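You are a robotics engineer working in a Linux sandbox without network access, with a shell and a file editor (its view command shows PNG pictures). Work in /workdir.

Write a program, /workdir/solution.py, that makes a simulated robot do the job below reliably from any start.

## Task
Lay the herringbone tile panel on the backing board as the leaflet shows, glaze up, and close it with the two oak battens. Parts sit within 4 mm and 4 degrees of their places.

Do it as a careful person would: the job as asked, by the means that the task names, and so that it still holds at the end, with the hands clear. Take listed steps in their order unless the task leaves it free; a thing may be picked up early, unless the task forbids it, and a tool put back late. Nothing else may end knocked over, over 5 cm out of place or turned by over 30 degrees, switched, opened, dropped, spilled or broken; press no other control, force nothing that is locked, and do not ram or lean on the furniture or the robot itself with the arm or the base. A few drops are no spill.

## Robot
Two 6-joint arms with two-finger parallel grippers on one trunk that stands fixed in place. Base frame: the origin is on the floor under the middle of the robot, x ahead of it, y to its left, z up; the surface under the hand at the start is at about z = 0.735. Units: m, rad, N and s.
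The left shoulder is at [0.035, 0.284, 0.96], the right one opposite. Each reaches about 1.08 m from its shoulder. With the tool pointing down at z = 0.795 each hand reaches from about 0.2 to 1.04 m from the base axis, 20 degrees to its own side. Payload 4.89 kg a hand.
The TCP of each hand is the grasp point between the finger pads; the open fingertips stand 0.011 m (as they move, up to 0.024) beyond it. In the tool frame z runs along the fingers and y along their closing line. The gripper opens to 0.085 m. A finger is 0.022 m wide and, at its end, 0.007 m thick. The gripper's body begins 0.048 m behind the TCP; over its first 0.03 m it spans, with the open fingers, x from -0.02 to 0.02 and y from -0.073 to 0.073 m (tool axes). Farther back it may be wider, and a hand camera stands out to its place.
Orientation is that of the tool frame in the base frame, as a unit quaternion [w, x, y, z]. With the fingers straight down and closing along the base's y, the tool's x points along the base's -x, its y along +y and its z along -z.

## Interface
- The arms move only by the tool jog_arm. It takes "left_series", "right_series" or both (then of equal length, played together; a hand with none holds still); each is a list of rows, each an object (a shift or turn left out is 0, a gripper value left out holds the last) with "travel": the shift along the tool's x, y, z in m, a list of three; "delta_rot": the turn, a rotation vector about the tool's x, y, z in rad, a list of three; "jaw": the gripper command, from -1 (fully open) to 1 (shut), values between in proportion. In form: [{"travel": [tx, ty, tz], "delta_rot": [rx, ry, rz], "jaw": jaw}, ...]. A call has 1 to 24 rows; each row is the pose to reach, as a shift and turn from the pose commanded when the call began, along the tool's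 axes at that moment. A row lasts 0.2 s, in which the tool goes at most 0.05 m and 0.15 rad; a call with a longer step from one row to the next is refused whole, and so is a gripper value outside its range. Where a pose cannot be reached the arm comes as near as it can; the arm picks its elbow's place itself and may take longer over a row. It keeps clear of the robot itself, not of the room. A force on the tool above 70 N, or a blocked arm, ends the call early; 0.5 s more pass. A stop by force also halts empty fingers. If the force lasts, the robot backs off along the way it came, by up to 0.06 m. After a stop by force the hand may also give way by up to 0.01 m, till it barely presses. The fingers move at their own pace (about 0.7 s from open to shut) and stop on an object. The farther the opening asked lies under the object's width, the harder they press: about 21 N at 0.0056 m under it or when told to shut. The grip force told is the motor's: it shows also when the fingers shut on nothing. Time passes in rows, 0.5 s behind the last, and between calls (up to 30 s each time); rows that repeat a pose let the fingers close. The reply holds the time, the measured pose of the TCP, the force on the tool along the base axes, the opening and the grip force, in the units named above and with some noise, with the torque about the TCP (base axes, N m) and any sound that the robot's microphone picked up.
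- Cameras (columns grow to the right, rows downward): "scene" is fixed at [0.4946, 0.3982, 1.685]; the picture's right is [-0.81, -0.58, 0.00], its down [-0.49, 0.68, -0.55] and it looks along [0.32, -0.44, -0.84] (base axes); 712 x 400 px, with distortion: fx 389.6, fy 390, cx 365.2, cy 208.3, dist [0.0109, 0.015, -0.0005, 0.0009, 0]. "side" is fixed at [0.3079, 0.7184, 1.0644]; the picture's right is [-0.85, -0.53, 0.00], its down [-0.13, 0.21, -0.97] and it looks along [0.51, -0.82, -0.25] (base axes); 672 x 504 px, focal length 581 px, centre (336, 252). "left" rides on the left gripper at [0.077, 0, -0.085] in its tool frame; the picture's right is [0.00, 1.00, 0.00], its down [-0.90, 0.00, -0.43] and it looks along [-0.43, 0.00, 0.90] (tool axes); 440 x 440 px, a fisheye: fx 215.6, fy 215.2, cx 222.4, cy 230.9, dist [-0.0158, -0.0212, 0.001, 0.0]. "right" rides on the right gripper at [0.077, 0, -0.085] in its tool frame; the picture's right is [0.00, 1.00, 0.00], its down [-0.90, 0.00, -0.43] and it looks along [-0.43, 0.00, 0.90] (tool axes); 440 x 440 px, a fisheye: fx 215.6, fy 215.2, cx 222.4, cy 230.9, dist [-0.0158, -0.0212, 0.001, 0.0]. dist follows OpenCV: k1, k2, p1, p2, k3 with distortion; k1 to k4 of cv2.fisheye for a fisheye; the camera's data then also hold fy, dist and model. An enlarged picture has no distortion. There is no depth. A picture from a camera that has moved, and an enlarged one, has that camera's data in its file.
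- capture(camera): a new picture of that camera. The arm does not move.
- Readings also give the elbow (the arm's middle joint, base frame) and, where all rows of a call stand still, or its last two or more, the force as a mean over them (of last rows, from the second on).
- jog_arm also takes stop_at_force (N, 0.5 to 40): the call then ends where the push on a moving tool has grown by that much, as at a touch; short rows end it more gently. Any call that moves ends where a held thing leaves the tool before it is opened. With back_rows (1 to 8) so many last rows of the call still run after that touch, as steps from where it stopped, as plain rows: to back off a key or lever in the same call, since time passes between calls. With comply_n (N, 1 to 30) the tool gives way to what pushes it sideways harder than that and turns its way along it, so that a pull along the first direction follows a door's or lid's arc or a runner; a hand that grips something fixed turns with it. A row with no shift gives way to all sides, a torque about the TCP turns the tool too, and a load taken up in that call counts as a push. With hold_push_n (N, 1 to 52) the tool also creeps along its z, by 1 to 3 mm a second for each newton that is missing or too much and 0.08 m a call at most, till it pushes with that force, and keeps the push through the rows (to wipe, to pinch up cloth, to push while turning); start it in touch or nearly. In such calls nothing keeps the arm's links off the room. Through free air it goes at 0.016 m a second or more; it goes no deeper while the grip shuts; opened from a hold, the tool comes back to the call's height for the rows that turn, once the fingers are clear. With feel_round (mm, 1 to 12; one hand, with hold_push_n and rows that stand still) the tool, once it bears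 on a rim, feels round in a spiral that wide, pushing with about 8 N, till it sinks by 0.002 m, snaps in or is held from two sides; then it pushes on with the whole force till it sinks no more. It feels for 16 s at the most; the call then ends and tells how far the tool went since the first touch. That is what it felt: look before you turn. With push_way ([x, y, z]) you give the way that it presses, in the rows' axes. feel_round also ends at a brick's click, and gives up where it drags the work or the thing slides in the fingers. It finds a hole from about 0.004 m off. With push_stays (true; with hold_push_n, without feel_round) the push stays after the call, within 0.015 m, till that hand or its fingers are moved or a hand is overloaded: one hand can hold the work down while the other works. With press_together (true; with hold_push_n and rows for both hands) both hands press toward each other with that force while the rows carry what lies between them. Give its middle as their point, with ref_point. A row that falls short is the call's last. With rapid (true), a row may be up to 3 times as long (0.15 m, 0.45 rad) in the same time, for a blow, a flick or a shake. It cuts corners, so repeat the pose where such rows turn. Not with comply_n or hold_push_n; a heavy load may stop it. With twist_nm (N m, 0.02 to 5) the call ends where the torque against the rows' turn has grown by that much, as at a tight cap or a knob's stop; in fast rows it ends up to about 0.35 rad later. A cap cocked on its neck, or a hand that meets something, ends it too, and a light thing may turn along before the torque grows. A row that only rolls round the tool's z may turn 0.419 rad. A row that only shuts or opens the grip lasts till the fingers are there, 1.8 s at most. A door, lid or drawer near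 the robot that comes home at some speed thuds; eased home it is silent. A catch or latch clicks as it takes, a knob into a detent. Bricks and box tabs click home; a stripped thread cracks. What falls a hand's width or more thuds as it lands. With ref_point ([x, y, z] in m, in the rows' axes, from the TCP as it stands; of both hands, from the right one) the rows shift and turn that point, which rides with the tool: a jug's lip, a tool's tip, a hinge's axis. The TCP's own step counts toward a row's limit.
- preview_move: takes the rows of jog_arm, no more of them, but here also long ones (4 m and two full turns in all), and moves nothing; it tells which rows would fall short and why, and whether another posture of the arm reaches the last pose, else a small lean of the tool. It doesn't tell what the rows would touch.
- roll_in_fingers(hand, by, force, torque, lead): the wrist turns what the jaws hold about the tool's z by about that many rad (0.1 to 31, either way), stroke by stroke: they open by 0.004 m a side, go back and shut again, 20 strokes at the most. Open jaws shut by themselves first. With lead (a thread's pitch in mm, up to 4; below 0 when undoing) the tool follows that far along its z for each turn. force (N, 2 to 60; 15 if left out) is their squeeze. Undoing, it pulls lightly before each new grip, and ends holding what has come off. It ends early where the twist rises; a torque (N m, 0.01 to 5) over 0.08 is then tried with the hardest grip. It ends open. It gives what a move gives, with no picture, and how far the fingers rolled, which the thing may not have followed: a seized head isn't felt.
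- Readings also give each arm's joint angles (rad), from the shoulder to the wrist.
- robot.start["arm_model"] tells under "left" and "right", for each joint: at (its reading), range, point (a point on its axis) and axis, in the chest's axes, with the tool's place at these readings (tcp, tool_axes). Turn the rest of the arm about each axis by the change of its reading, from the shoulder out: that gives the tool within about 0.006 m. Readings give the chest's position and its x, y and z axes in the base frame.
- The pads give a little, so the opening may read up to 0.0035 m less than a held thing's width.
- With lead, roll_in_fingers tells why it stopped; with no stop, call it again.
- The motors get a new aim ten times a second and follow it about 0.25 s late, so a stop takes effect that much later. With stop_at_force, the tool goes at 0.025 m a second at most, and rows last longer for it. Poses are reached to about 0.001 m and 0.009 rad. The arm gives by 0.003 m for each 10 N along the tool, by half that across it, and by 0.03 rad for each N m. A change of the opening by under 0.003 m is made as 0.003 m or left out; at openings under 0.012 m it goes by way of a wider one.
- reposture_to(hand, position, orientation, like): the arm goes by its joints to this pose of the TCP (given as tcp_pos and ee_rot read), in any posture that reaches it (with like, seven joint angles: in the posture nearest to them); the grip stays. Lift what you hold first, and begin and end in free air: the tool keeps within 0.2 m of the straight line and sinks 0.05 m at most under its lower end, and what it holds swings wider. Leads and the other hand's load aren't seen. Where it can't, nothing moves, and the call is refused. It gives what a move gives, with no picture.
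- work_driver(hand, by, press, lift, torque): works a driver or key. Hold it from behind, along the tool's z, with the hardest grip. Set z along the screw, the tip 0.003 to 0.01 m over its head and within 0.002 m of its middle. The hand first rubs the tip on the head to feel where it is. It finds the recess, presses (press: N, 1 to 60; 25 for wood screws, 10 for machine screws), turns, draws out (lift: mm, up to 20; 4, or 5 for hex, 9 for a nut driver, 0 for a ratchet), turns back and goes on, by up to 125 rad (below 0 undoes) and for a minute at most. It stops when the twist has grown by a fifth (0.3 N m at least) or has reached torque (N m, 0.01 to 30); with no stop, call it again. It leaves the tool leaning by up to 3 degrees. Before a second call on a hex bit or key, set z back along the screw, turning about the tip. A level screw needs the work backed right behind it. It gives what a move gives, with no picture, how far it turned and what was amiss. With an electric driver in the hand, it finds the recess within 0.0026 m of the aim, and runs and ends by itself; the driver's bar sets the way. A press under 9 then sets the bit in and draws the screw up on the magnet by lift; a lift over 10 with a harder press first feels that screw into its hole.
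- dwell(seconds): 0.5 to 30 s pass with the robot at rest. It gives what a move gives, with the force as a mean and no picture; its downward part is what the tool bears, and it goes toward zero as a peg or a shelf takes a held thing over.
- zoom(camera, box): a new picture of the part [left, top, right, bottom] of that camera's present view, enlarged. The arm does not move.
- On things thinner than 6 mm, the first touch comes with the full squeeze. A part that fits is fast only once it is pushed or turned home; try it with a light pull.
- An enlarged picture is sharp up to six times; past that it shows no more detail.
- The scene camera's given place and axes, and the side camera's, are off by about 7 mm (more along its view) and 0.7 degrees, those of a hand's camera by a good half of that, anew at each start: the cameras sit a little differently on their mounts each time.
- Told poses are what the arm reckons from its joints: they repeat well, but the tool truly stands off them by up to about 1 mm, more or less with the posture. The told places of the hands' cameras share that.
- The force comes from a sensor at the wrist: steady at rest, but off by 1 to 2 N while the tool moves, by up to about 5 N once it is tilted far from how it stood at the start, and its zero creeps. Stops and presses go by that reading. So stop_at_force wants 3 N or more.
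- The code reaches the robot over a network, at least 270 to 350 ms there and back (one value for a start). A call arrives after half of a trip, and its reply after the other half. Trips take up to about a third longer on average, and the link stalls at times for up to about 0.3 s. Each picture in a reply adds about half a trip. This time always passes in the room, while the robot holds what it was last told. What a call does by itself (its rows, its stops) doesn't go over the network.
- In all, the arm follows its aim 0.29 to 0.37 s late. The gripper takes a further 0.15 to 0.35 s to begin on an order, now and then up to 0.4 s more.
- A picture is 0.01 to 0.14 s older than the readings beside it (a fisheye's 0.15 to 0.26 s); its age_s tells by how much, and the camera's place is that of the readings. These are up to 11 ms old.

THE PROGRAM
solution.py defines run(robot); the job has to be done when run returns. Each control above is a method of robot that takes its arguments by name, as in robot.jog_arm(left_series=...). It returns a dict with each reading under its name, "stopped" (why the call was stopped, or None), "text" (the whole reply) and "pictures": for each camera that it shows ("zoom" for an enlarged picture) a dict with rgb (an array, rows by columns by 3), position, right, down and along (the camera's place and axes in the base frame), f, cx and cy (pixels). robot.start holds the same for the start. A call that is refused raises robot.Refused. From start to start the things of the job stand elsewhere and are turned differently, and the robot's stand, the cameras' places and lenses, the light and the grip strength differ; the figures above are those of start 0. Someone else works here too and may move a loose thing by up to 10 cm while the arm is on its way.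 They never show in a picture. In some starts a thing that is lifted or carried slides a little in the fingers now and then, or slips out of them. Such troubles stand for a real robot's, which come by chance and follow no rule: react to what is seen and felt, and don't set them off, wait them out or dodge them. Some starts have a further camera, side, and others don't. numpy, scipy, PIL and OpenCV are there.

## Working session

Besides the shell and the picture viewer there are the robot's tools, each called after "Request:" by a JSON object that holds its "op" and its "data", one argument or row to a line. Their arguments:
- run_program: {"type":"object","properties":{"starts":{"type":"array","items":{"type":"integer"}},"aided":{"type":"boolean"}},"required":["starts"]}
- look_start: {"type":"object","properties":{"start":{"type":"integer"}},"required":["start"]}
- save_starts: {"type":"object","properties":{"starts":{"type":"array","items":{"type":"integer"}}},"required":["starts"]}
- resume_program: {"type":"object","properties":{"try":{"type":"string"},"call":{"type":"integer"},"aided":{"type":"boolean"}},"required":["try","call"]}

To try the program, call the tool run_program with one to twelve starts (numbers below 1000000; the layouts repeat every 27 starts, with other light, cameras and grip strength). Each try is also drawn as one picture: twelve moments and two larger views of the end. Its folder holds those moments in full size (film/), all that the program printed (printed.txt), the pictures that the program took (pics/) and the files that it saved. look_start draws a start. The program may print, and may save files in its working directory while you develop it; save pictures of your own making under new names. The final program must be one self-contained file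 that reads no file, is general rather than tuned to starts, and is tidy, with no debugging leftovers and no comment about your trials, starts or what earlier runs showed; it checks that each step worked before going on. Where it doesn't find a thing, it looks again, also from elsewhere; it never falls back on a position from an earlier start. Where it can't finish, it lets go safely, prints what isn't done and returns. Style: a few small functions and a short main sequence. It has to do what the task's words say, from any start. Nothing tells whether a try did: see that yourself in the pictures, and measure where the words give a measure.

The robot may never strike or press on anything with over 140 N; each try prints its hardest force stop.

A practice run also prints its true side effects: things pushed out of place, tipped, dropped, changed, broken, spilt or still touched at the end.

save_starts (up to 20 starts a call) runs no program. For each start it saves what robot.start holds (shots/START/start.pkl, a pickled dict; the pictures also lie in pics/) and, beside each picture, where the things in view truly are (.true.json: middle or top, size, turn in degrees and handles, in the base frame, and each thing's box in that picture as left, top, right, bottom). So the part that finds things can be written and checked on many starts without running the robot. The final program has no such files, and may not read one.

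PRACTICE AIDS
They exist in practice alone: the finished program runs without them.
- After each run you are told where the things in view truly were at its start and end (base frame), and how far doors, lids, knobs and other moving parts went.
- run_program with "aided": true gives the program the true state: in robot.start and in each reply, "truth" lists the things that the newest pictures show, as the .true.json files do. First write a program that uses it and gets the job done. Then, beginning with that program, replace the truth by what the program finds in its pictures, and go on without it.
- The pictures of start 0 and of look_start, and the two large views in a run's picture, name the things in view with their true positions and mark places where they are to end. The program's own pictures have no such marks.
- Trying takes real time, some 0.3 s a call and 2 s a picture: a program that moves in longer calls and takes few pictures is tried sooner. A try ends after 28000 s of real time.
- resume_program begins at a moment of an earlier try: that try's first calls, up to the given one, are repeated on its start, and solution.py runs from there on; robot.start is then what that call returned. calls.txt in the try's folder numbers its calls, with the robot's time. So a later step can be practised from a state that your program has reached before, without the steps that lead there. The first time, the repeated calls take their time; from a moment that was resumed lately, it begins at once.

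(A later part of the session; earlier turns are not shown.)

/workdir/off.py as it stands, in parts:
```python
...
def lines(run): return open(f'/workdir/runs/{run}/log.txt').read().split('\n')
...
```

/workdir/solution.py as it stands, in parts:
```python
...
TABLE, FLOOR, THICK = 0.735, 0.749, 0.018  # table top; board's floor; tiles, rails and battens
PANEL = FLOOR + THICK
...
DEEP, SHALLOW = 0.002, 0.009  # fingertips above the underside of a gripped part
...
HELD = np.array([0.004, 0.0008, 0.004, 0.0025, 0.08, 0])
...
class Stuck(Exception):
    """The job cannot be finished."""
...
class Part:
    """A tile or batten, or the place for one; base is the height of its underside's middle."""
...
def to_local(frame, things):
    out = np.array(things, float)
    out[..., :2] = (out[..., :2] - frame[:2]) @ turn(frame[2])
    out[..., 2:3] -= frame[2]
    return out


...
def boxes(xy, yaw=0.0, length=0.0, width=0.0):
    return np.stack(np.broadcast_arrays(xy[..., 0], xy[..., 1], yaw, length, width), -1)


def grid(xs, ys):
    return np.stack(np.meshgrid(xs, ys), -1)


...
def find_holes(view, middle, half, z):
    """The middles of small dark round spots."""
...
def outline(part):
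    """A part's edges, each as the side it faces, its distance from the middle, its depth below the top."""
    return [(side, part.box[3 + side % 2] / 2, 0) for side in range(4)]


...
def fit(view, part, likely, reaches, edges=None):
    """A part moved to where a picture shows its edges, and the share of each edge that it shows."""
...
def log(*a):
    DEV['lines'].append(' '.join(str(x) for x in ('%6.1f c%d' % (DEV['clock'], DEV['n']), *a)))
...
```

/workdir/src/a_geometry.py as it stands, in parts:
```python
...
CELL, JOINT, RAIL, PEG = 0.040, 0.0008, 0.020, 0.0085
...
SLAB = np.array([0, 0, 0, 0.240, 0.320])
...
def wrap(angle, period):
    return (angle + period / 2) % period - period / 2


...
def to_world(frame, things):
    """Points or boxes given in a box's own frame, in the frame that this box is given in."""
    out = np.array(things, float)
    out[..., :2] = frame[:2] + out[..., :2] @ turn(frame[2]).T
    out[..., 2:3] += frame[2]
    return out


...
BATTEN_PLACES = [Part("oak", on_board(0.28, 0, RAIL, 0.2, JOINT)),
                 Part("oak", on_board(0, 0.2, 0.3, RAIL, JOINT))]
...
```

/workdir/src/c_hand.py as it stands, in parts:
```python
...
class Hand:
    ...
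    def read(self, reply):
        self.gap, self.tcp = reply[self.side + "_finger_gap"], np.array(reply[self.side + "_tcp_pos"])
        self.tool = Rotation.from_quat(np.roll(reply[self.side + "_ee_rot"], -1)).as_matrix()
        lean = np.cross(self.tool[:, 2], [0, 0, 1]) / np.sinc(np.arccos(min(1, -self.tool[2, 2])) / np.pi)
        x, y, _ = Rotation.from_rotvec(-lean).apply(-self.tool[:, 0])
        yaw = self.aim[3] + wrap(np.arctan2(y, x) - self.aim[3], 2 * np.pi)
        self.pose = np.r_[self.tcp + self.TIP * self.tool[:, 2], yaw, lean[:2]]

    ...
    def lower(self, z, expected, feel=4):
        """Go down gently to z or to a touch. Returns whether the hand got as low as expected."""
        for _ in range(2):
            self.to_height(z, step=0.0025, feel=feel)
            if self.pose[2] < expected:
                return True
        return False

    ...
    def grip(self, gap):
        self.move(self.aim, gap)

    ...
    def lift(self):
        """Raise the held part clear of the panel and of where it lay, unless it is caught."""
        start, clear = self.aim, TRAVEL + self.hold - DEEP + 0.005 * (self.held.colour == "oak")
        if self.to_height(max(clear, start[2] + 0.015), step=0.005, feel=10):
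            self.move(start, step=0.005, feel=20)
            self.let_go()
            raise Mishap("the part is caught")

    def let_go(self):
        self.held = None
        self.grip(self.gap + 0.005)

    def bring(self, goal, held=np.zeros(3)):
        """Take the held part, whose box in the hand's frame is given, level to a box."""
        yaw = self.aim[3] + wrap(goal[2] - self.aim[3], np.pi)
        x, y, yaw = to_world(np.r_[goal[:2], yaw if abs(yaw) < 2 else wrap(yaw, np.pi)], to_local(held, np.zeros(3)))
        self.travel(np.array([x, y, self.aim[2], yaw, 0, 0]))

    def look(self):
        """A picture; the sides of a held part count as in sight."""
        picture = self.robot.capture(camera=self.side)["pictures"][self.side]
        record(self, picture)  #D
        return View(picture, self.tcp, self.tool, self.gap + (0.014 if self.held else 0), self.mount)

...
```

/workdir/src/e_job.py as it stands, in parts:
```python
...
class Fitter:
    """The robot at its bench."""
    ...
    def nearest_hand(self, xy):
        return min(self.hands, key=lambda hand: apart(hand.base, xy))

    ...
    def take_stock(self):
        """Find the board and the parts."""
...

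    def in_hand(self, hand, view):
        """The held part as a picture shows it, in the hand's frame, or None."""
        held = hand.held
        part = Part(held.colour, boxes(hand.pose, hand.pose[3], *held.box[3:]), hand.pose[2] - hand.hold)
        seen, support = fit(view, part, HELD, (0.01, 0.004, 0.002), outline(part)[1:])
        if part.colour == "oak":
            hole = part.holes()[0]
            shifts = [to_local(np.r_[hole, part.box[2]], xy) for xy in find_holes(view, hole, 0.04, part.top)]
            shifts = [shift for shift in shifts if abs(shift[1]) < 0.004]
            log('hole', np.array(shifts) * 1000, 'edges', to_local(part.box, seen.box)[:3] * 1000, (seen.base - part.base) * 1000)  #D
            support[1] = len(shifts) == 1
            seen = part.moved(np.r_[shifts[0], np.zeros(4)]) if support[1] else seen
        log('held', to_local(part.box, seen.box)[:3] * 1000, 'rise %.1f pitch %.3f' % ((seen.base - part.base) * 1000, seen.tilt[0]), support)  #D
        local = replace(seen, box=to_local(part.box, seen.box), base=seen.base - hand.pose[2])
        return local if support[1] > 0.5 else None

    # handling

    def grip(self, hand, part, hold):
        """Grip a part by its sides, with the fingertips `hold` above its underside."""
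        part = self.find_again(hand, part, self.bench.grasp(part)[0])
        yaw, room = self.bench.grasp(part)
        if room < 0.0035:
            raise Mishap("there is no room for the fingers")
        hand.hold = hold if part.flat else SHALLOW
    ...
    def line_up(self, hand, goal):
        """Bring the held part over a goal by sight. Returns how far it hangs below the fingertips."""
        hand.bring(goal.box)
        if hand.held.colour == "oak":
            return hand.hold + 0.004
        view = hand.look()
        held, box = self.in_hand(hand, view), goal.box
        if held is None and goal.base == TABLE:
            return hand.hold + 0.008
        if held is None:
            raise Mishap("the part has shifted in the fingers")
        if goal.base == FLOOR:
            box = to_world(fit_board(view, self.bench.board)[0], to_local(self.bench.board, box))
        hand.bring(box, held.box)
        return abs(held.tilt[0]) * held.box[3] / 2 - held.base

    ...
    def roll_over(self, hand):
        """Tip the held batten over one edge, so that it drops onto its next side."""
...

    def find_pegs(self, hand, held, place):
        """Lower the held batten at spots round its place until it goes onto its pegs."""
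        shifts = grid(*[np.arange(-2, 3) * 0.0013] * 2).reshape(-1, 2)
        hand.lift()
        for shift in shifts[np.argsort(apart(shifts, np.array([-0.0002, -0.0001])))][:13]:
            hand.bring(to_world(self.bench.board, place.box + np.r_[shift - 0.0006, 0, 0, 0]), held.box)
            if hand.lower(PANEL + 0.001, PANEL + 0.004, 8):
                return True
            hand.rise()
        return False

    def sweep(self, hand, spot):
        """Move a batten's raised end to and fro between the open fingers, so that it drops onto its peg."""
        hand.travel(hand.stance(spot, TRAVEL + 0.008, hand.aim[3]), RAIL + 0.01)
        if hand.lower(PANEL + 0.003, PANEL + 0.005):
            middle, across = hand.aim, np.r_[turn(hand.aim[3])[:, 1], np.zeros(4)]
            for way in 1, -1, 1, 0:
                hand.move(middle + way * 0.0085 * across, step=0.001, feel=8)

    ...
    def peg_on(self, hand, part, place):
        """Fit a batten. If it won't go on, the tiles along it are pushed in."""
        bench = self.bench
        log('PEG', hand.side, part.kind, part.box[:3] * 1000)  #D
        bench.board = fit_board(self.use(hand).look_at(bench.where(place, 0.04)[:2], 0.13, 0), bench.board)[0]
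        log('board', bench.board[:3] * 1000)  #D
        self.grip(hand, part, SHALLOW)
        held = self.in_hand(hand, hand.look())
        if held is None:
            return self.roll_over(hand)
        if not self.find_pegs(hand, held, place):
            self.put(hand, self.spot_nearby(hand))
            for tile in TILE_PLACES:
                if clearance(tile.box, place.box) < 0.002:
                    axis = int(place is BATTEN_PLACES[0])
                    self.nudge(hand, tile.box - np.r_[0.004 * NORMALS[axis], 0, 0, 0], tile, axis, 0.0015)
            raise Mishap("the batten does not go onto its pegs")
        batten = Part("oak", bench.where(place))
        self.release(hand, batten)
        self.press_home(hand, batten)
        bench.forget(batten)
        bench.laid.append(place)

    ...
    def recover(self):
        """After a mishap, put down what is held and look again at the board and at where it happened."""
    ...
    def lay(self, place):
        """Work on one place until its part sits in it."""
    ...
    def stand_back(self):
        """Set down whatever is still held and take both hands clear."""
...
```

Request:
{"op": "run_program", "data": {
  "starts": [104,105,106],
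  "aided": true
}}

```text
start 104: the program ran to its end; ended at 353 s after 148 calls; force stops 0; side effects: none; picture: runs/016_start104/film.png
truly, at the start (base frame, m): long cream tile middle [0.689, 0.162, 0.744], turned 10.0 degrees; long cream tile middle [0.688, -0.255, 0.744], turned 3.0 degrees; long cream tile middle [0.663, 0.229, 0.744], turned -1.0 degrees; long green tile middle [0.671, -0.319, 0.744], turned 6.0 degrees; long green tile middle [0.657, 0.302, 0.744], turned 0.0 degrees; long green tile middle [0.643, -0.442, 0.744], turned -103.0 degrees; long green tile middle [0.839, 0.168, 0.744], turned 0.0 degrees; short cream tile middle [0.817, -0.248, 0.744], turned 176.0 degrees; short cream tile middle [1.027, 0.192, 0.744], turned 93.0 degrees; short green tile middle [0.808, -0.314, 0.744], turned -1.0 degrees; short green tile middle [0.803, 0.31, 0.744], turned -13.0 degrees; square cream tile middle [0.781, -0.399, 0.744], turned 41.0 degrees; square cream tile middle [1.03, -0.303, 0.744], turned 75.0 degrees; square cream tile middle [0.956, -0.269, 0.744], turned -59.0 degrees; square cream tile middle [0.983, 0.284, 0.744], turned 103.0 degrees; square green tile middle [0.959, -0.345, 0.744], turned -93.0 degrees
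truly, at the end (base frame, m): long cream tile middle [0.689, 0.162, 0.744], turned 10.0 degrees; long cream tile middle [0.688, -0.255, 0.744], turned 3.0 degrees; long cream tile middle [0.663, 0.229, 0.744], turned -1.0 degrees; long green tile middle [0.671, -0.319, 0.744], turned 6.0 degrees; long green tile middle [0.657, 0.302, 0.744], turned 0.0 degrees; long green tile middle [0.643, -0.442, 0.744], turned -103.0 degrees; long green tile middle [0.839, 0.168, 0.744], turned 0.0 degrees; short cream tile middle [0.817, -0.248, 0.744], turned 176.0 degrees; short cream tile middle [1.027, 0.192, 0.744], turned 93.0 degrees; short green tile middle [0.808, -0.314, 0.744], turned -1.0 degrees; short green tile middle [0.803, 0.31, 0.744], turned -13.0 degrees; square cream tile middle [0.781, -0.399, 0.744], turned 41.0 degrees; square cream tile middle [1.03, -0.303, 0.744], turned 75.0 degrees; square cream tile middle [0.956, -0.269, 0.744], turned -59.0 degrees; square cream tile middle [0.983, 0.284, 0.744], turned 103.0 degrees; square green tile middle [0.959, -0.345, 0.744], turned -93.0 degrees
Counter()

start 105: the program ran to its end; ended at 293 s after 116 calls; force stops 0; side effects: none; picture: runs/016_start105/film.png
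truly, at the start (base frame, m): long cream tile middle [0.676, 0.065, 0.744], turned 6.0 degrees; long cream tile middle [0.656, -0.362, 0.744], turned 0.0 degrees; long cream tile middle [0.666, 0.151, 0.744], turned -1.0 degrees; long green tile middle [0.69, -0.424, 0.744], turned -2.0 degrees; long green tile middle [0.657, 0.227, 0.744], turned 1.0 degrees; long green tile middle [0.662, -0.524, 0.744], turned -27.0 degrees; long green tile middle [0.818, 0.07, 0.744], turned 5.0 degrees; short cream tile middle [0.882, -0.392, 0.744], turned 77.0 degrees; short cream tile middle [1.042, 0.158, 0.744], turned 85.0 degrees; short green tile middle [0.858, -0.585, 0.744], turned 95.0 degrees; short green tile middle [0.802, 0.205, 0.744], turned -120.0 degrees; square cream tile middle [1.083, -0.451, 0.744], turned 85.0 degrees; square cream tile middle [0.956, -0.436, 0.744], turned -5.0 degrees; square cream tile middle [0.803, -0.479, 0.744], turned -91.0 degrees; square cream tile middle [0.958, 0.154, 0.744], turned -138.0 degrees; square green tile middle [0.956, -0.368, 0.744], turned 2.0 degrees
truly, at the end (base frame, m): long cream tile middle [0.676, 0.065, 0.744], turned 6.0 degrees; long cream tile middle [0.656, -0.362, 0.744], turned 0.0 degrees; long cream tile middle [0.666, 0.151, 0.744], turned -1.0 degrees; long green tile middle [0.69, -0.424, 0.744], turned -2.0 degrees; long green tile middle [0.657, 0.227, 0.744], turned 1.0 degrees; long green tile middle [0.662, -0.524, 0.744], turned -27.0 degrees; long green tile middle [0.818, 0.07, 0.744], turned 5.0 degrees; short cream tile middle [0.882, -0.392, 0.744], turned 77.0 degrees; short cream tile middle [1.042, 0.158, 0.744], turned 85.0 degrees; short green tile middle [0.858,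 -0.585, 0.744], turned 95.0 degrees; short green tile middle [0.802, 0.205, 0.744], turned -120.0 degrees; square cream tile middle [1.083, -0.451, 0.744], turned 85.0 degrees; square cream tile middle [0.956, -0.436, 0.744], turned -5.0 degrees; square cream tile middle [0.803, -0.479, 0.744], turned -91.0 degrees; square cream tile middle [0.958, 0.154, 0.744], turned -138.0 degrees; square green tile middle [0.956, -0.368, 0.744], turned 2.0 degrees
Counter()

start 106: the program ran to its end; ended at 313 s after 131 calls; force stops 0; side effects: none; picture: runs/016_start106/film.png
truly, at the start (base frame, m): long cream tile middle [0.639, 0.168, 0.744], turned 92.0 degrees; long cream tile middle [0.699, -0.253, 0.744], turned -7.0 degrees; long cream tile middle [0.836, 0.312, 0.744], turned 179.0 degrees; long green tile middle [0.7, -0.325, 0.744], turned 4.0 degrees; long green tile middle [0.645, 0.32, 0.744], turned -174.0 degrees; long green tile middle [0.714, -0.389, 0.744], turned 1.0 degrees; long green tile middle [0.828, 0.169, 0.744], turned -1.0 degrees; short cream tile middle [0.847, -0.269, 0.744], turned -173.0 degrees; short cream tile middle [0.749, 0.233, 0.744], turned -7.0 degrees; short green tile middle [0.838, -0.34, 0.744], turned -166.0 degrees; short green tile middle [0.962, 0.176, 0.744], turned 102.0 degrees; square cream tile middle [0.683, -0.453, 0.744], turned -160.0 degrees; square cream tile middle [1.112, -0.295, 0.744], turned -164.0 degrees; square cream tile middle [0.963, -0.25, 0.744], turned 94.0 degrees; square cream tile middle [1.066, 0.297, 0.744], turned 2.0 degrees; square green tile middle [1.007, -0.364, 0.744], turned 16.0 degrees
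truly, at the end (base frame, m): long cream tile middle [0.639, 0.168, 0.744], turned 92.0 degrees; long cream tile middle [0.699, -0.253, 0.744], turned -7.0 degrees; long cream tile middle [0.836, 0.312, 0.744], turned 179.0 degrees; long green tile middle [0.7, -0.325, 0.744], turned 4.0 degrees; long green tile middle [0.645, 0.32, 0.744], turned -174.0 degrees; long green tile middle [0.714, -0.389, 0.744], turned 1.0 degrees; long green tile middle [0.828, 0.169, 0.744], turned -1.0 degrees; short cream tile middle [0.847, -0.269, 0.744], turned -173.0 degrees; short cream tile middle [0.749, 0.233, 0.744], turned -7.0 degrees; short green tile middle [0.838, -0.34, 0.744], turned -166.0 degrees; short green tile middle [0.962, 0.176, 0.744], turned 102.0 degrees; square cream tile middle [0.683, -0.453, 0.744], turned -160.0 degrees; square cream tile middle [1.112, -0.295, 0.744], turned -164.0 degrees; square cream tile middle [0.963, -0.25, 0.744], turned 94.0 degrees; square cream tile middle [1.066, 0.297, 0.744], turned 2.0 degrees; square green tile middle [1.007, -0.364, 0.744], turned 16.0 degrees
Counter()
```

```bash
cd /workdir; cat /tmp/plan.txt; for r in 104 105 106; do echo == $r; grep -v -E "   mv|   pic|mount n|found|held" runs/016_start$r/log.txt | cut -c1-150; done
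```

```text
 0 -0.10 1s L6 R3 R L dR R R R R hR R R dhR R hR dL dR PrPr
 1  0.05 1s L L2 L L L hL L R L L3 R3 R4 R dR R L dL PrPr
 2 -0.05 1s hL3 R6 L R dR R L R R R dR dR dhR hR R L dhR PrPr
 3 -0.10 1s R7 R3 R L L R L R R R R dhR R R hR L dR PrPr
 4 -0.05 1s L3 R6 L L R R R L R R hR R dhR dR R dL R PrPr
 5 -0.05 1s L3 R6 L L R R R R R L9 dhR R dhR R R L dR PrPr
 6 -0.05 1s hL3 R6 L R R R R R R R hR dR hR dhR R L dhR PrPr
 7  0.05 1s hL L2 L L hL hL L R L L3 R3 R4 dL6 L R R dL PrPr
 8 -0.15 1s R5 R R L R R L R R R R dR dhR dR R R dhR PrPr
 9 -0.05 1s L3 R6 L L R R R R R L9 dhR R dhR dR R L dR PrPr
10 -0.10 1s R7 R3 R L R dR R R R R dhR dhR hR R hR L dR PrPr
11  0.00 1s L L4 L L R R R R R L5 L9 R dhR R R R dR PrPr
12 -0.05 1s L3 R6 L L R R R R R L9 hR R dhR R R L dR PrPr
13  0.00 1s L L4 R7 L L R R R R L5 dL9 dR R R R dL dR PrPr
14 -0.10 1s L6 R3 R L R R R R R R hR R dhR dR hR L dR PrPr
15 -0.05 1s hL3 R6 L R R dL R R R R hR dR dhR hR R L dR PrPr
16  0.00 1s hL L4 L L L R R R L R dL9 dR dR dR R R dL PrPr
17 -0.15 1s R5 R R R R R L R R R R dR dhR hR R hR dhR PrPr
18 -0.05 1s L3 R6 L L dL R R L R R dhR R dR R R L dR PrPr
19 -0.05 1s hL3 R6 L L L R R R R !d!hdL9 hR R dR R R L dR PrPr
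20 -0.05 1s hL3 R6 L R dL R L R R R dR R dR hR R L dhR PrPr
21 -0.15 1s R5 R R L R dL R R R R hR dR dhR R R hR dR PrPr
22 -0.10 1s R7 R3 R L dR R R R R R hR dhR dhR R hR L dR PrPr
23 -0.05 1s hL3 R6 L L L dR R R R R dhR dhR R R R L dR PrPr
24 -0.15 1s R5 R R L R R R R R R !d!hdhR R dhR R R R dR PrPr
25 -0.05 1s hL3 R6 L R L dR L R R L9 R dhR dR dhR R L dR PrPr
26 -0.15 1s R5 R R R R R R R R R hR dhR !hdhR R hR hR dR PrPr
== 104
   5.1 c3 find_board [850. -42.   0.] [848.7 -46.1   1.9] [0.7 0.9 0.9 0.8]
  39.3 c23 calibrated right [-0.1  0.3  4.  -4.4 -1.7 -1.2] [848.3 -45.8   3.1]
 102.4 c44 calibrated left [-1.6 -0.8  1.5  5.9  8.  -6.4] [848.4 -46.   -2.9]
 102.4 c44 STOCK [848.4 -46.   -2.9] Counter() 19
 142.9 c51 hole [[1.2 0.5]] edges [ 0.1  0.5 -0.6] -1.3213396910010111
 142.9 c51 STUCK there is no room to put a part down
 157.0 c56 PLACE 18 ('oak', 30)
 157.0 c56 PEG right ('oak', 30) [  672.6   -36.4 -1568.2]
 160.4 c58 board [848.9 -45.1   4.6]
 174.2 c64 hole [[1.  0.6]] edges [-0.   0.5  0.9] -0.015765307929016537
 225.6 c90 PRESSED [ 5.4 14.7]
 261.1 c103 PRESSED [0.3 0. ]
 261.1 c103 PLACE 17 ('oak', 20)
 261.1 c103 PEG right ('oak', 20) [  635.5   -42.4 -1565.8]
 266.0 c106 board [849.4 -46.4   2.4]
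 280.8 c112 hole [[1.4 0.4]] edges [0.2 0.4 0.5] -1.7531823738277108
 344.0 c143 PRESSED [0.4 0.4]
== 105
   5.1 c3 find_board [ 850. -146.  -40.] [ 850.7 -148.8   -3.1] [0.8 0.9 0.9 0.9]
  42.2 c23 calibrated right [ 3.  -0.2 -2.7  0.9 -4.5  4.5] [ 849.2 -145.6    1.1]
 105.7 c44 calibrated left [ 3.8  0.5  0.4 -7.8  1.5 -1.6] [ 850.2 -144.1    0.3]
 105.7 c44 STOCK [ 850.2 -144.1    0.3] Counter() 19
 148.0 c51 hole [[-0.1  0.2]] edges [-1.   0.1  1.4] -2.967607877540135
 148.0 c51 STUCK there is no room to put a part down
 162.4 c56 PLACE 18 ('oak', 30)
 162.4 c56 PEG right ('oak', 30) [  686.4  -128.3 -1555.4]
 166.0 c58 board [ 850.2 -145.1    0.6]
 179.8 c64 hole [[1.2 0.9]] edges [-0.   0.7  0.9] -2.50117902306346
 229.5 c88 PRESSED [-0.1 -0.4]
 229.5 c88 PLACE 17 ('oak', 20)
 229.5 c88 PEG right ('oak', 20) [  647.6  -115.5 -1569. ]
 234.3 c91 board [ 850.2 -145.7   -1. ]
 248.3 c97 hole [[1.6 0. ]] edges [1.6 0.1 1. ] -3.012900630331661
 284.5 c112 PRESSED [-0.3 -0.4]
== 106
   4.3 c3 find_board [854. -42.   0.] [855.6 -42.1   8.4] [0.7 0.9 0.9 0.9]
  36.5 c23 calibrated right [ -1.3   1.8 -10.5  -8.5   5.1  -6. ] [849.1 -45.4   2.1]
 100.6 c44 calibrated left [ 4.4 -3.6  7.7  4.8  3.5 -3.1] [849.7 -45.2  -1.2]
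 100.6 c44 STOCK [849.7 -45.2  -1.2] Counter() 19
 140.1 c51 hole [[2.4 0.8]] edges [ 0.6  0.7 -1.9] -1.9173589627348164
 140.1 c51 STUCK there is no room to put a part down
 154.1 c56 PLACE 18 ('oak', 30)
 154.1 c56 PEG right ('oak', 30) [ 688.7  -52.9 1570.8]
 157.5 c58 board [850.  -46.    0.1]
 170.8 c64 hole [[1.9 1.2]] edges [-0.3  0.8 -2.5] -2.1457703485339152
 197.3 c77 PRESSED [ 4.9 14. ]
 232.2 c90 PRESSED [-0.1  0. ]
 232.2 c90 PLACE 17 ('oak', 20)
 232.2 c90 PEG right ('oak', 20) [  628.1   -97.3 -1742.7]
 237.5 c93 board [850.9 -45.3   1. ]
 250.4 c99 hole [[2.  0.5]] edges [ 0.5  0.6 -2.4] 1.287420007511364
 303.8 c126 PRESSED [-0.2 -0.1]
```

```bash
cd /workdir; cat > t23.py <<'E'
from off import *
import re
for run in sys.argv[1:]:
    L=lines(run); on=False; print('==',run)
    for l in L:
        if ' board ' in l and ' PEG' in prevpeg: B=np.r_[np.array(re.findall(r'-?\d+\.\d*',l[l.index('board'):])[:3],float)/1000,SLAB[3:]]
        if ' PEG' in l or ' PLACE' in l: prevpeg=l; on=False
        elif 'prevpeg' not in dir(): prevpeg=''
        if ' PEG' in l: place=BATTEN_PLACES['30)' in l]
        if ' hole' in l and ' PEG' in prevpeg: on=True; print(l[:100]); continue
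        if 'PRESSED' in l: print(l); on=False
        if on and ' mv ' in l:
            n=np.array(re.findall(r'-?\d+\.\d*',l[l.index('mv'):]),float)
            if n[2]<780 and 'gap None' in l:
                w=to_world(B,place.box); print('    off',(n[:2]-w[:2]*1000).round(1),'z',n[2],'yaw %.0f'%(wrap(n[9]-w[2],np.pi)*1000+n[6]),'lean',n[7:9],l[l.index(' f '):])
E
python t23.py 016_start104 016_start105 016_start106
```

```text
== 016_start104
 174.2 c64 hole [[1.  0.6]] edges [-0.   0.5  0.9] -0.015765307929016537
    off [-1.6  1.4] z 774.1 yaw 14 lean [11.   4.3]  f [-0.4, -1.3, 2.2] q3 1.25 touch
    off [-1.5  1.4] z 774.1 yaw 6 lean [-4.2 -1.4]  f [-0.3, -1.0, 2.0] q3 1.25 touch
    off [-1.4  0.3] z 772.2 yaw 11 lean [ 3.1 -2. ]  f [-1.7, -1.2, 7.2] q3 1.25 
    off [-1.4  0.3] z 772.2 yaw 11 lean [ 3.1 -2. ]  f [-1.0, -1.2, 7.5] q3 1.25 
    off [-2.2  0.4] z 772.7 yaw 6 lean [-3.4 -4.5]  f [-0.9, -1.0, 0.6] q3 1.26 touch
    off [-2.4  0.3] z 772.7 yaw -2 lean [-1.4  7.1]  f [-0.7, -1.0, 2.0] q3 1.25 touch
    off [-0.6 -0.1] z 771.9 yaw 9 lean [ 5.1 -0.5]  f [-0.4, -0.8, 1.6] q3 1.25 touch
    off [-0.3 -0.4] z 770.2 yaw 9 lean [14.1  0.1]  f [-1.9, -1.8, 5.6] q3 1.26 
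    off [ -0.4 -79.5] z 772.4 yaw -6 lean [1.4 1.4]  f [0.2, -0.8, 1.1] q3 1.39 touch
    off [ -0.4 -79.5] z 772.4 yaw -4 lean [0. 0.]  f [0.1, -0.9, 1.6] q3 1.39 touch
 225.6 c90 PRESSED [ 5.4 14.7]
 261.1 c103 PRESSED [0.3 0. ]
 280.8 c112 hole [[1.4 0.4]] edges [0.2 0.4 0.5] -1.7531823738277108
    off [-1.8 -1.5] z 773.9 yaw -23 lean [-0.8  4.8]  f [0.8, -0.4, 1.8] q3 1.02 touch
    off [-1.9 -1.5] z 773.9 yaw -24 lean [0. 0.]  f [0.6, -0.8, 2.0] q3 1.02 touch
    off [-1.  -0.5] z 771.4 yaw -3 lean [ 4.8 -4. ]  f [3.7, 0.5, 5.0] q3 1.04 
    off [-0.8 -0.4] z 771.2 yaw -3 lean [ 4.8 -6. ]  f [3.3, 0.8, 4.7] q3 1.04 
    off [-3.  -1.5] z 774.1 yaw -1 lean [-3.2  2. ]  f [0.0, -0.5, 0.3] q3 1.03 touch
    off [-2.7 -1.4] z 774.1 yaw 8 lean [ 0. -2.]  f [-0.2, -0.3, 0.9] q3 1.03 touch
    off [-2.5 -2.1] z 774.0 yaw -2 lean [ 0.4 -0.8]  f [-0.7, -0.8, 1.2] q3 1.03 touch
    off [-2. -2.] z 773.9 yaw -2 lean [0. 0.]  f [-0.4, -1.0, 1.8] q3 1.03 touch
    off [-2.8  0.2] z 773.8 yaw -3 lean [-1.6 -3.2]  f [-0.1, -0.7, 2.3] q3 1.03 touch
    off [-2.5  0.3] z 773.8 yaw -2 lean [ 0. -2.]  f [-0.2, -0.5, 1.9] q3 1.03 touch
    off [-0.2 -0.3] z 769.8 yaw -1 lean [ 4.8 -1.6]  f [1.9, 2.6, 2.8] q3 1.02 
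    off [-52.7  -0.2] z 767.4 yaw -2 lean [2.4 0.8]  f [-0.6, -0.2, 1.4] q3 1.25 touch
    off [52.1 -0.3] z 767.4 yaw -2 lean [-2.4 -1.2]  f [-0.6, -0.8, 4.2] q3 0.72 touch
 344.0 c143 PRESSED [0.4 0.4]
== 016_start105
 148.0 c51 hole [[-0.1  0.2]] edges [-1.   0.1  1.4] -2.967607877540135
    off [-202.1   81.8] z 744.0 yaw 1568 lean [-1.4  2.5]  f [0.2, 0.6, 1.4] q3 1.66 touch
 179.8 c64 hole [[1.2 0.9]] edges [-0.   0.7  0.9] -2.50117902306346
    off [-1.6  1.6] z 775.7 yaw 10 lean [ 6.2 -3.4]  f [-0.2, 0.0, 0.7] q3 1.42 touch
    off [-1.7  1.6] z 775.7 yaw 10 lean [0. 0.]  f [0.3, -0.3, 0.6] q3 1.42 touch
    off [-1.2  0.1] z 772.3 yaw -1 lean [-2.8 -5.1]  f [0.6, -0.6, -1.1] q3 1.42 touch
    off [-1.3  0.4] z 772.5 yaw 3 lean [2.8 2.8]  f [0.8, -0.3, -0.3] q3 1.41 touch
    off [-3.   0.9] z 774.5 yaw -3 lean [-3.1 -4.8]  f [0.7, 0.4, 1.1] q3 1.42 touch
    off [-3.   0.9] z 774.5 yaw 3 lean [0.  8.5]  f [0.4, 0.0, 1.7] q3 1.41 touch
    off [-1.2 -0.3] z 771.9 yaw -0 lean [-2.5 -6.5]  f [2.1, 0.4, -2.1] q3 1.42 touch
    off [-1.3 -0.3] z 769.5 yaw 0 lean [4.2 4.2]  f [3.9, 1.4, 0.2] q3 1.42 
    off [ -1.3 -78.8] z 766.9 yaw 0 lean [1.4 3.1]  f [-1.3, 0.9, 2.6] q3 1.50 touch
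    off [-0. 79.] z 766.6 yaw 0 lean [ 2.3 -0.6]  f [0.5, 0.0, 0.7] q3 1.29 touch
 229.5 c88 PRESSED [-0.1 -0.4]
 248.3 c97 hole [[1.6 0. ]] edges [1.6 0.1 1. ] -3.012900630331661
    off [-0.5 -1.2] z 771.9 yaw -19 lean [-0.  -2.4]  f [-0.6, -0.2, 1.3] q3 1.13 touch
    off [-0.5 -1.2] z 771.9 yaw -19 lean [2. 2.]  f [-0.2, -0.4, 0.6] q3 1.13 touch
    off [-1.6 -0.1] z 770.6 yaw 0 lean [0.4 1.6]  f [1.9, 0.8, 4.5] q3 1.12 
    off [-52.8  -0.2] z 766.7 yaw 1 lean [-0.8  2.8]  f [-0.5, 0.7, 1.8] q3 1.34 touch
    off [52.5  0.5] z 766.6 yaw 1 lean [ 1.6 -4. ]  f [0.4, 0.5, 0.6] q3 0.85 touch
 284.5 c112 PRESSED [-0.3 -0.4]
== 016_start106
 140.1 c51 hole [[2.4 0.8]] edges [ 0.6  0.7 -1.9] -1.9173589627348164
    off [-161.5  242.7] z 744.4 yaw -1572 lean [ 3.7 -3.1]  f [-0.4, -0.6, 1.0] q3 1.44 touch
 170.8 c64 hole [[1.9 1.2]] edges [-0.3  0.8 -2.5] -2.1457703485339152
    off [-2.4  1.9] z 770.6 yaw 13 lean [11.3 -1.6]  f [-1.4, -2.2, 4.5] q3 1.25 
    off [  0.1 -78.9] z 771.9 yaw 21 lean [-0.9  0.8]  f [-1.2, -0.6, 0.9] q3 1.38 touch
    off [  0.1 -78.9] z 771.9 yaw 21 lean [ 0. -0.]  f [-1.0, -0.5, 1.2] q3 1.38 touch
 197.3 c77 PRESSED [ 4.9 14. ]
 232.2 c90 PRESSED [-0.1  0. ]
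 250.4 c99 hole [[2.  0.5]] edges [ 0.5  0.6 -2.4] 1.287420007511364
    off [-2.3 -2.1] z 772.1 yaw -26 lean [ 1.9 -6. ]  f [-0.1, 0.0, -0.6] q3 1.03 touch
    off [-2.1 -1.9] z 771.4 yaw -27 lean [-2.  0.]  f [-3.2, -1.1, 5.5] q3 1.03 
    off [-2.3 -1.3] z 772.7 yaw 16 lean [2.  5.6]  f [0.2, 0.6, -0.7] q3 1.01 touch
    off [-2.2 -1.1] z 772.3 yaw 11 lean [-0.  4.]  f [0.4, 0.2, -0.1] q3 1.00 touch
    off [-4.  -1.9] z 774.7 yaw -3 lean [-2.8  4.8]  f [0.1, -0.3, 1.9] q3 1.03 touch
    off [-3.7 -1.7] z 774.7 yaw -1 lean [ 2. -2.]  f [-0.3, -0.5, -0.1] q3 1.03 touch
    off [-2.5 -2.2] z 773.2 yaw -3 lean [ -0.8 -10.8]  f [0.2, -0.3, -0.5] q3 1.04 touch
    off [-2.5 -2.2] z 773.2 yaw -1 lean [0. 0.]  f [0.1, -0.2, -0.5] q3 1.04 touch
    off [-1.9  0.1] z 768.3 yaw -1 lean [-0.4  0.4]  f [1.6, -1.0, -0.7] q3 1.02 
    off [-52.7  -0.6] z 766.8 yaw -1 lean [0.8 2.8]  f [0.4, -0.2, 0.0] q3 1.24 touch
    off [52.7 -0. ] z 766.9 yaw -3 lean [-2.4 -1.2]  f [-0.6, -0.6, 0.0] q3 0.71 touch
 303.8 c126 PRESSED [-0.2 -0.1]
```

View /workdir/runs/016_start106/film.png

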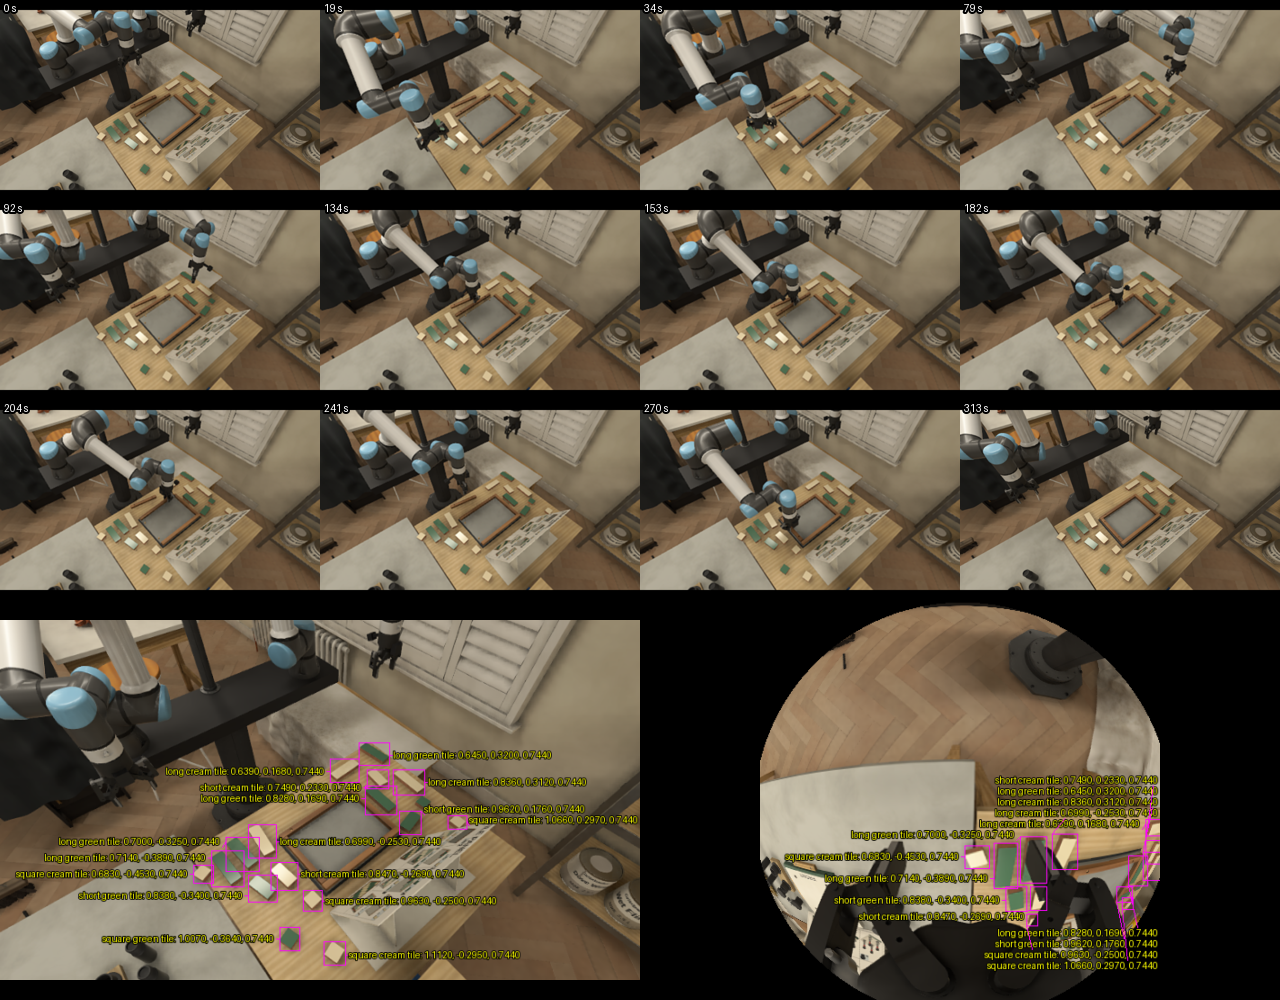

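```bash
cd /workdir; cat > ed.py <<'E'
def sub(f,a,b):
    f='/workdir/src/'+f; s=open(f).read(); assert s.count(a)==1,(f,a,s.count(a)); open(f,'w').write(s.replace(a,b))
def between(f,a,b,new):
    f='/workdir/src/'+f; s=open(f).read(); i=s.index(a); j=s.index(b,i); open(f,'w').write(s[:i]+new+s[j:])
E
python - <<'E'
from ed import *
between('e_job.py','    def in_hand','    # handling','''    def in_hand(self, hand, view):
        """The held tile as a picture shows it, in the hand's frame, or None."""
        part = hand.as_gripped()
        seen, support = fit(view, part, HELD, (0.01, 0.004, 0.002), outline(part)[1:])
        log('held', to_local(part.box, seen.box)[:3] * 1000, 'rise %.1f pitch %.3f' % ((seen.base - part.base) * 1000, seen.tilt[0]), support)  #D
        local = replace(seen, box=to_local(part.box, seen.box), base=seen.base - hand.pose[2])
        return local if support[1] > 0.5 else None

    def holes_up(self, hand):
        """Whether the held batten shows its hole to the camera."""
        batten = hand.as_gripped()
        holes = find_holes(hand.look(), batten.holes()[0], 0.04, batten.top)
        log('hole', [to_local(np.r_[batten.holes()[0], batten.box[2]], xy) * 1000 for xy in holes], hand.gap)  #D
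        return any(abs(to_local(batten.box, hole)[1]) < 0.004 for hole in holes)

''')
sub('c_hand.py','''    def let_go(self):''','''    def as_gripped(self):
        """The held part, where it would be if it sat in the middle of the fingers."""
        box = boxes(self.pose, self.pose[3], *self.held.box[3:])
        return Part(self.held.colour, box, self.pose[2] - self.hold)

    def let_go(self):''')
sub('c_hand.py','''    def bring(self, goal, held=np.zeros(3)):
        """Take the held part, whose box in the hand's frame is given, level to a box."""
        yaw = self.aim[3] + wrap(goal[2] - self.aim[3], np.pi)
        x, y, yaw = to_world(np.r_[goal[:2], yaw if abs(yaw) < 2 else wrap(yaw, np.pi)], to_local(held, np.zeros(3)))
''','''    def bring(self, goal, along=0.0):
        """Take the held part, whose middle sits so far along from the fingers, level to a box."""
        yaw = self.aim[3] + wrap(goal[2] - self.aim[3], np.pi)
        x, y, yaw = to_world(np.r_[goal[:2], yaw if abs(yaw) < 2 else wrap(yaw, np.pi)], [-along, 0, 0])
''')
sub('e_job.py','hand.bring(box, held.box)','hand.bring(box, held.box[0])')
between('e_job.py','    def find_pegs','    def sweep','''    def find_pegs(self, hand, place):
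        """Lower the batten that was just gripped at spots round its place until it goes onto its pegs."""
        along = to_local(hand.as_gripped().box, hand.held.box)[0]
        shifts = grid(*[np.arange(-2, 3) * 0.0013] * 2).reshape(-1, 2)
        hand.lift()
        for shift in shifts[np.argsort(np.hypot(*shifts.T))][:13]:
            hand.bring(to_world(self.bench.board, place.box + np.r_[shift, 0, 0, 0]), along)
            if hand.lower(PANEL + 0.001, PANEL + 0.004, 8):
                return True
            hand.lift()
        return False

''')
sub('e_job.py','''        held = self.in_hand(hand, hand.look())
        if held is None:
            return self.roll_over(hand)
        if not self.find_pegs(hand, held, place):''','''        if not self.holes_up(hand):
            return self.roll_over(hand)
        if not self.find_pegs(hand, place):''')
E
cat > src/peg_test.py <<'E'

def peg_test(robot):
    f = Fitter(robot); f.take_stock(); b = f.bench
    def part(place): return [p for p in b.loose if p.kind == place.kind][0]
    def attempt(fn):
        try: fn()
        except Mishap as m: log('MISHAP', m); f.recover()
    f.lay(BATTEN_PLACES[1]); place = BATTEN_PLACES[0]
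    f.spot_nearby = lambda hand, margin=0: Part('oak', np.r_[.665, b.board[1], np.pi / 2, place.box[3:]], TABLE)
    def roll():
        p = part(place); h = f.nearest_hand(p.box); f.grip(h, p, SHALLOW); f.holes_up(h); f.roll_over(h)
    attempt(roll)
    n = [0]; ro = f.roll_over
    def limited(h):
        n[0] += 1
        if n[0] > 3: raise Stuck('no roll')
        ro(h)
    f.roll_over = limited
    try: f.lay(place)
    except Stuck as e: log('STUCK', e)
    f.stand_back()
real_run = peg_test
E
sh build.sh; cat src/peg_test.py >> solution.py; python -c "import solution"
```

```text
(no output)
```

Request:
{"op": "run_program", "data": {
  "starts": [107,108,109],
  "aided": true
}}

```text
start 107: the program ran to its end; ended at 630 s after 341 calls; force stops 0; side effects: none; picture: runs/017_start107/film.png
truly, at the start (base frame, m): long cream tile middle [0.671, 0.07, 0.744], turned 2.0 degrees; long cream tile middle [0.684, -0.368, 0.744], turned 0.0 degrees; long cream tile middle [0.663, 0.14, 0.744], turned -1.0 degrees; long green tile middle [0.671, -0.446, 0.744], turned 12.0 degrees; long green tile middle [0.722, 0.21, 0.744], turned -8.0 degrees; long green tile middle [0.667, -0.514, 0.744], turned 0.0 degrees; long green tile middle [0.837, 0.069, 0.744], turned -3.0 degrees; short cream tile middle [0.826, -0.36, 0.744], turned 2.0 degrees; short cream tile middle [0.904, 0.133, 0.744], turned -2.0 degrees; short green tile middle [0.803, -0.428, 0.744], turned -2.0 degrees; short green tile middle [0.877, 0.194, 0.744], turned 175.0 degrees; square cream tile middle [0.78, -0.51, 0.744], turned -104.0 degrees; square cream tile middle [1.034, -0.364, 0.744], turned 18.0 degrees; square cream tile middle [0.956, -0.42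, 0.744], turned -80.0 degrees; square cream tile middle [1.002, 0.102, 0.744], turned -131.0 degrees; square green tile middle [0.89, -0.432, 0.744], turned 141.0 degrees
truly, at the end (base frame, m): long cream tile middle [0.671, 0.07, 0.744], turned 2.0 degrees; long cream tile middle [0.684, -0.368, 0.744], turned 0.0 degrees; long cream tile middle [0.663, 0.14, 0.744], turned -1.0 degrees; long green tile middle [0.671, -0.446, 0.744], turned 12.0 degrees; long green tile middle [0.722, 0.21, 0.744], turned -8.0 degrees; long green tile middle [0.667, -0.514, 0.744], turned 0.0 degrees; long green tile middle [0.837, 0.069, 0.744], turned -3.0 degrees; short cream tile middle [0.826, -0.36, 0.744], turned 2.0 degrees; short cream tile middle [0.904, 0.133, 0.744], turned -2.0 degrees; short green tile middle [0.803, -0.428, 0.744], turned -2.0 degrees; short green tile middle [0.877, 0.194, 0.744], turned 175.0 degrees; square cream tile middle [0.78, -0.51, 0.744], turned -104.0 degrees; square cream tile middle [1.034, -0.364, 0.744], turned 18.0 degrees; square cream tile middle [0.956, -0.42, 0.744], turned -80.0 degrees; square cream tile middle [1.002, 0.102, 0.744], turned -131.0 degrees; square green tile middle [0.89, -0.432, 0.744], turned 141.0 degrees
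Traceback (most recent call last):
  File "solution.py", line 1197, in run
    try: real_run(Spy(robot))
         ~~~~~~~~^^^^^^^^^^^^
  File "solution.py", line 1208, in peg_test
    f.lay(BATTEN_PLACES[1]); place = BATTEN_PLACES[0]
    ~~~~~^^^^^^^^^^^^^^^^^^
  File "solution.py", line 1136, in lay
    raise Stuck("a part could not be brought to its place")
<run_path>.Stuck: a part could not be brought to its place

Counter({' the part is not where it was': 30})

start 108: the program ran to its end; ended at 430 s after 176 calls; force stops 0; side effects: none; picture: runs/017_start108/film.png
truly, at the start (base frame, m): long cream tile middle [0.819, 0.122, 0.744], turned 1.0 degrees; long cream tile middle [0.661, -0.32, 0.744], turned 0.0 degrees; long cream tile middle [0.678, 0.196, 0.744], turned 4.0 degrees; long green tile middle [0.697, -0.387, 0.744], turned -5.0 degrees; long green tile middle [0.683, 0.267, 0.744], turned -3.0 degrees; long green tile middle [0.665, -0.494, 0.744], turned 21.0 degrees; long green tile middle [0.982, 0.219, 0.744], turned -69.0 degrees; short cream tile middle [0.822, -0.303, 0.744], turned 1.0 degrees; short cream tile middle [0.633, 0.108, 0.744], turned -81.0 degrees; short green tile middle [0.825, -0.418, 0.744], turned -10.0 degrees; short green tile middle [0.819, 0.256, 0.744], turned -23.0 degrees; square cream tile middle [1.086, -0.371, 0.744], turned -100.0 degrees; square cream tile middle [0.926, -0.433, 0.744], turned -105.0 degrees; square cream tile middle [0.898, -0.338, 0.744], turned -94.0 degrees; square cream tile middle [0.878, 0.184, 0.744], turned 4.0 degrees; square green tile middle [0.976, -0.343, 0.744], turned 71.0 degrees
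truly, at the end (base frame, m): long cream tile middle [0.819, 0.122, 0.744], turned 1.0 degrees; long cream tile middle [0.661, -0.32, 0.744], turned 0.0 degrees; long cream tile middle [0.678, 0.196, 0.744], turned 4.0 degrees; long green tile middle [0.697, -0.387, 0.744], turned -5.0 degrees; long green tile middle [0.683, 0.267, 0.744], turned -3.0 degrees; long green tile middle [0.665, -0.494, 0.744], turned 21.0 degrees; long green tile middle [0.982, 0.219, 0.744], turned -69.0 degrees; short cream tile middle [0.822, -0.303, 0.744], turned 1.0 degrees; short cream tile middle [0.633, 0.108, 0.744], turned -81.0 degrees; short green tile middle [0.825, -0.418, 0.744], turned -10.0 degrees; short green tile middle [0.819, 0.256, 0.744], turned -23.0 degrees; square cream tile middle [1.086, -0.371, 0.744], turned -100.0 degrees; square cream tile middle [0.926, -0.433, 0.744], turned -105.0 degrees; square cream tile middle [0.898, -0.338, 0.744], turned -94.0 degrees; square cream tile middle [0.878, 0.184, 0.744], turned 4.0 degrees; square green tile middle [0.976, -0.343, 0.744], turned 71.0 degrees
Counter({' the part slipped out of the fingers': 1})

start 109: the program ran to its end; ended at 403 s after 165 calls; force stops 0; side effects: none; picture: runs/017_start109/film.png
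truly, at the start (base frame, m): long cream tile middle [0.686, 0.275, 0.744], turned -6.0 degrees; long cream tile middle [0.634, -0.106, 0.744], turned -87.0 degrees; long cream tile middle [0.669, 0.347, 0.744], turned 2.0 degrees; long green tile middle [0.686, -0.225, 0.744], turned -1.0 degrees; long green tile middle [0.692, 0.414, 0.744], turned 3.0 degrees; long green tile middle [0.688, -0.326, 0.744], turned -77.0 degrees; long green tile middle [0.839, 0.273, 0.744], turned -6.0 degrees; short cream tile middle [0.872, -0.159, 0.744], turned -7.0 degrees; short cream tile middle [0.801, 0.34, 0.744], turned -4.0 degrees; short green tile middle [0.985, -0.212, 0.744], turned 85.0 degrees; short green tile middle [0.829, 0.412, 0.744], turned -1.0 degrees; square cream tile middle [0.833, -0.297, 0.744], turned 17.0 degrees; square cream tile middle [0.922, -0.228, 0.744], turned -98.0 degrees; square cream tile middle [0.739, -0.163, 0.744], turned -70.0 degrees; square cream tile middle [1.081, 0.272, 0.744], turned -153.0 degrees; square green tile middle [0.937, -0.299, 0.744], turned 14.0 degrees
truly, at the end (base frame, m): long cream tile middle [0.686, 0.275, 0.744], turned -6.0 degrees; long cream tile middle [0.634, -0.106, 0.744], turned -87.0 degrees; long cream tile middle [0.669, 0.347, 0.744], turned 2.0 degrees; long green tile middle [0.686, -0.225, 0.744], turned -1.0 degrees; long green tile middle [0.692, 0.414, 0.744], turned 3.0 degrees; long green tile middle [0.688, -0.326, 0.744], turned -77.0 degrees; long green tile middle [0.839, 0.273, 0.744], turned -6.0 degrees; short cream tile middle [0.872, -0.159, 0.744], turned -7.0 degrees; short cream tile middle [0.801, 0.34, 0.744], turned -4.0 degrees; short green tile middle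 [0.985, -0.212, 0.744], turned 85.0 degrees; short green tile middle [0.829, 0.412, 0.744], turned -1.0 degrees; square cream tile middle [0.833, -0.297, 0.744], turned 17.0 degrees; square cream tile middle [0.922, -0.228, 0.744], turned -98.0 degrees; square cream tile middle [0.739, -0.163, 0.744], turned -70.0 degrees; square cream tile middle [1.081, 0.272, 0.744], turned -153.0 degrees; square green tile middle [0.937, -0.299, 0.744], turned 14.0 degrees
Counter({' the part is not where it was': 4})
```

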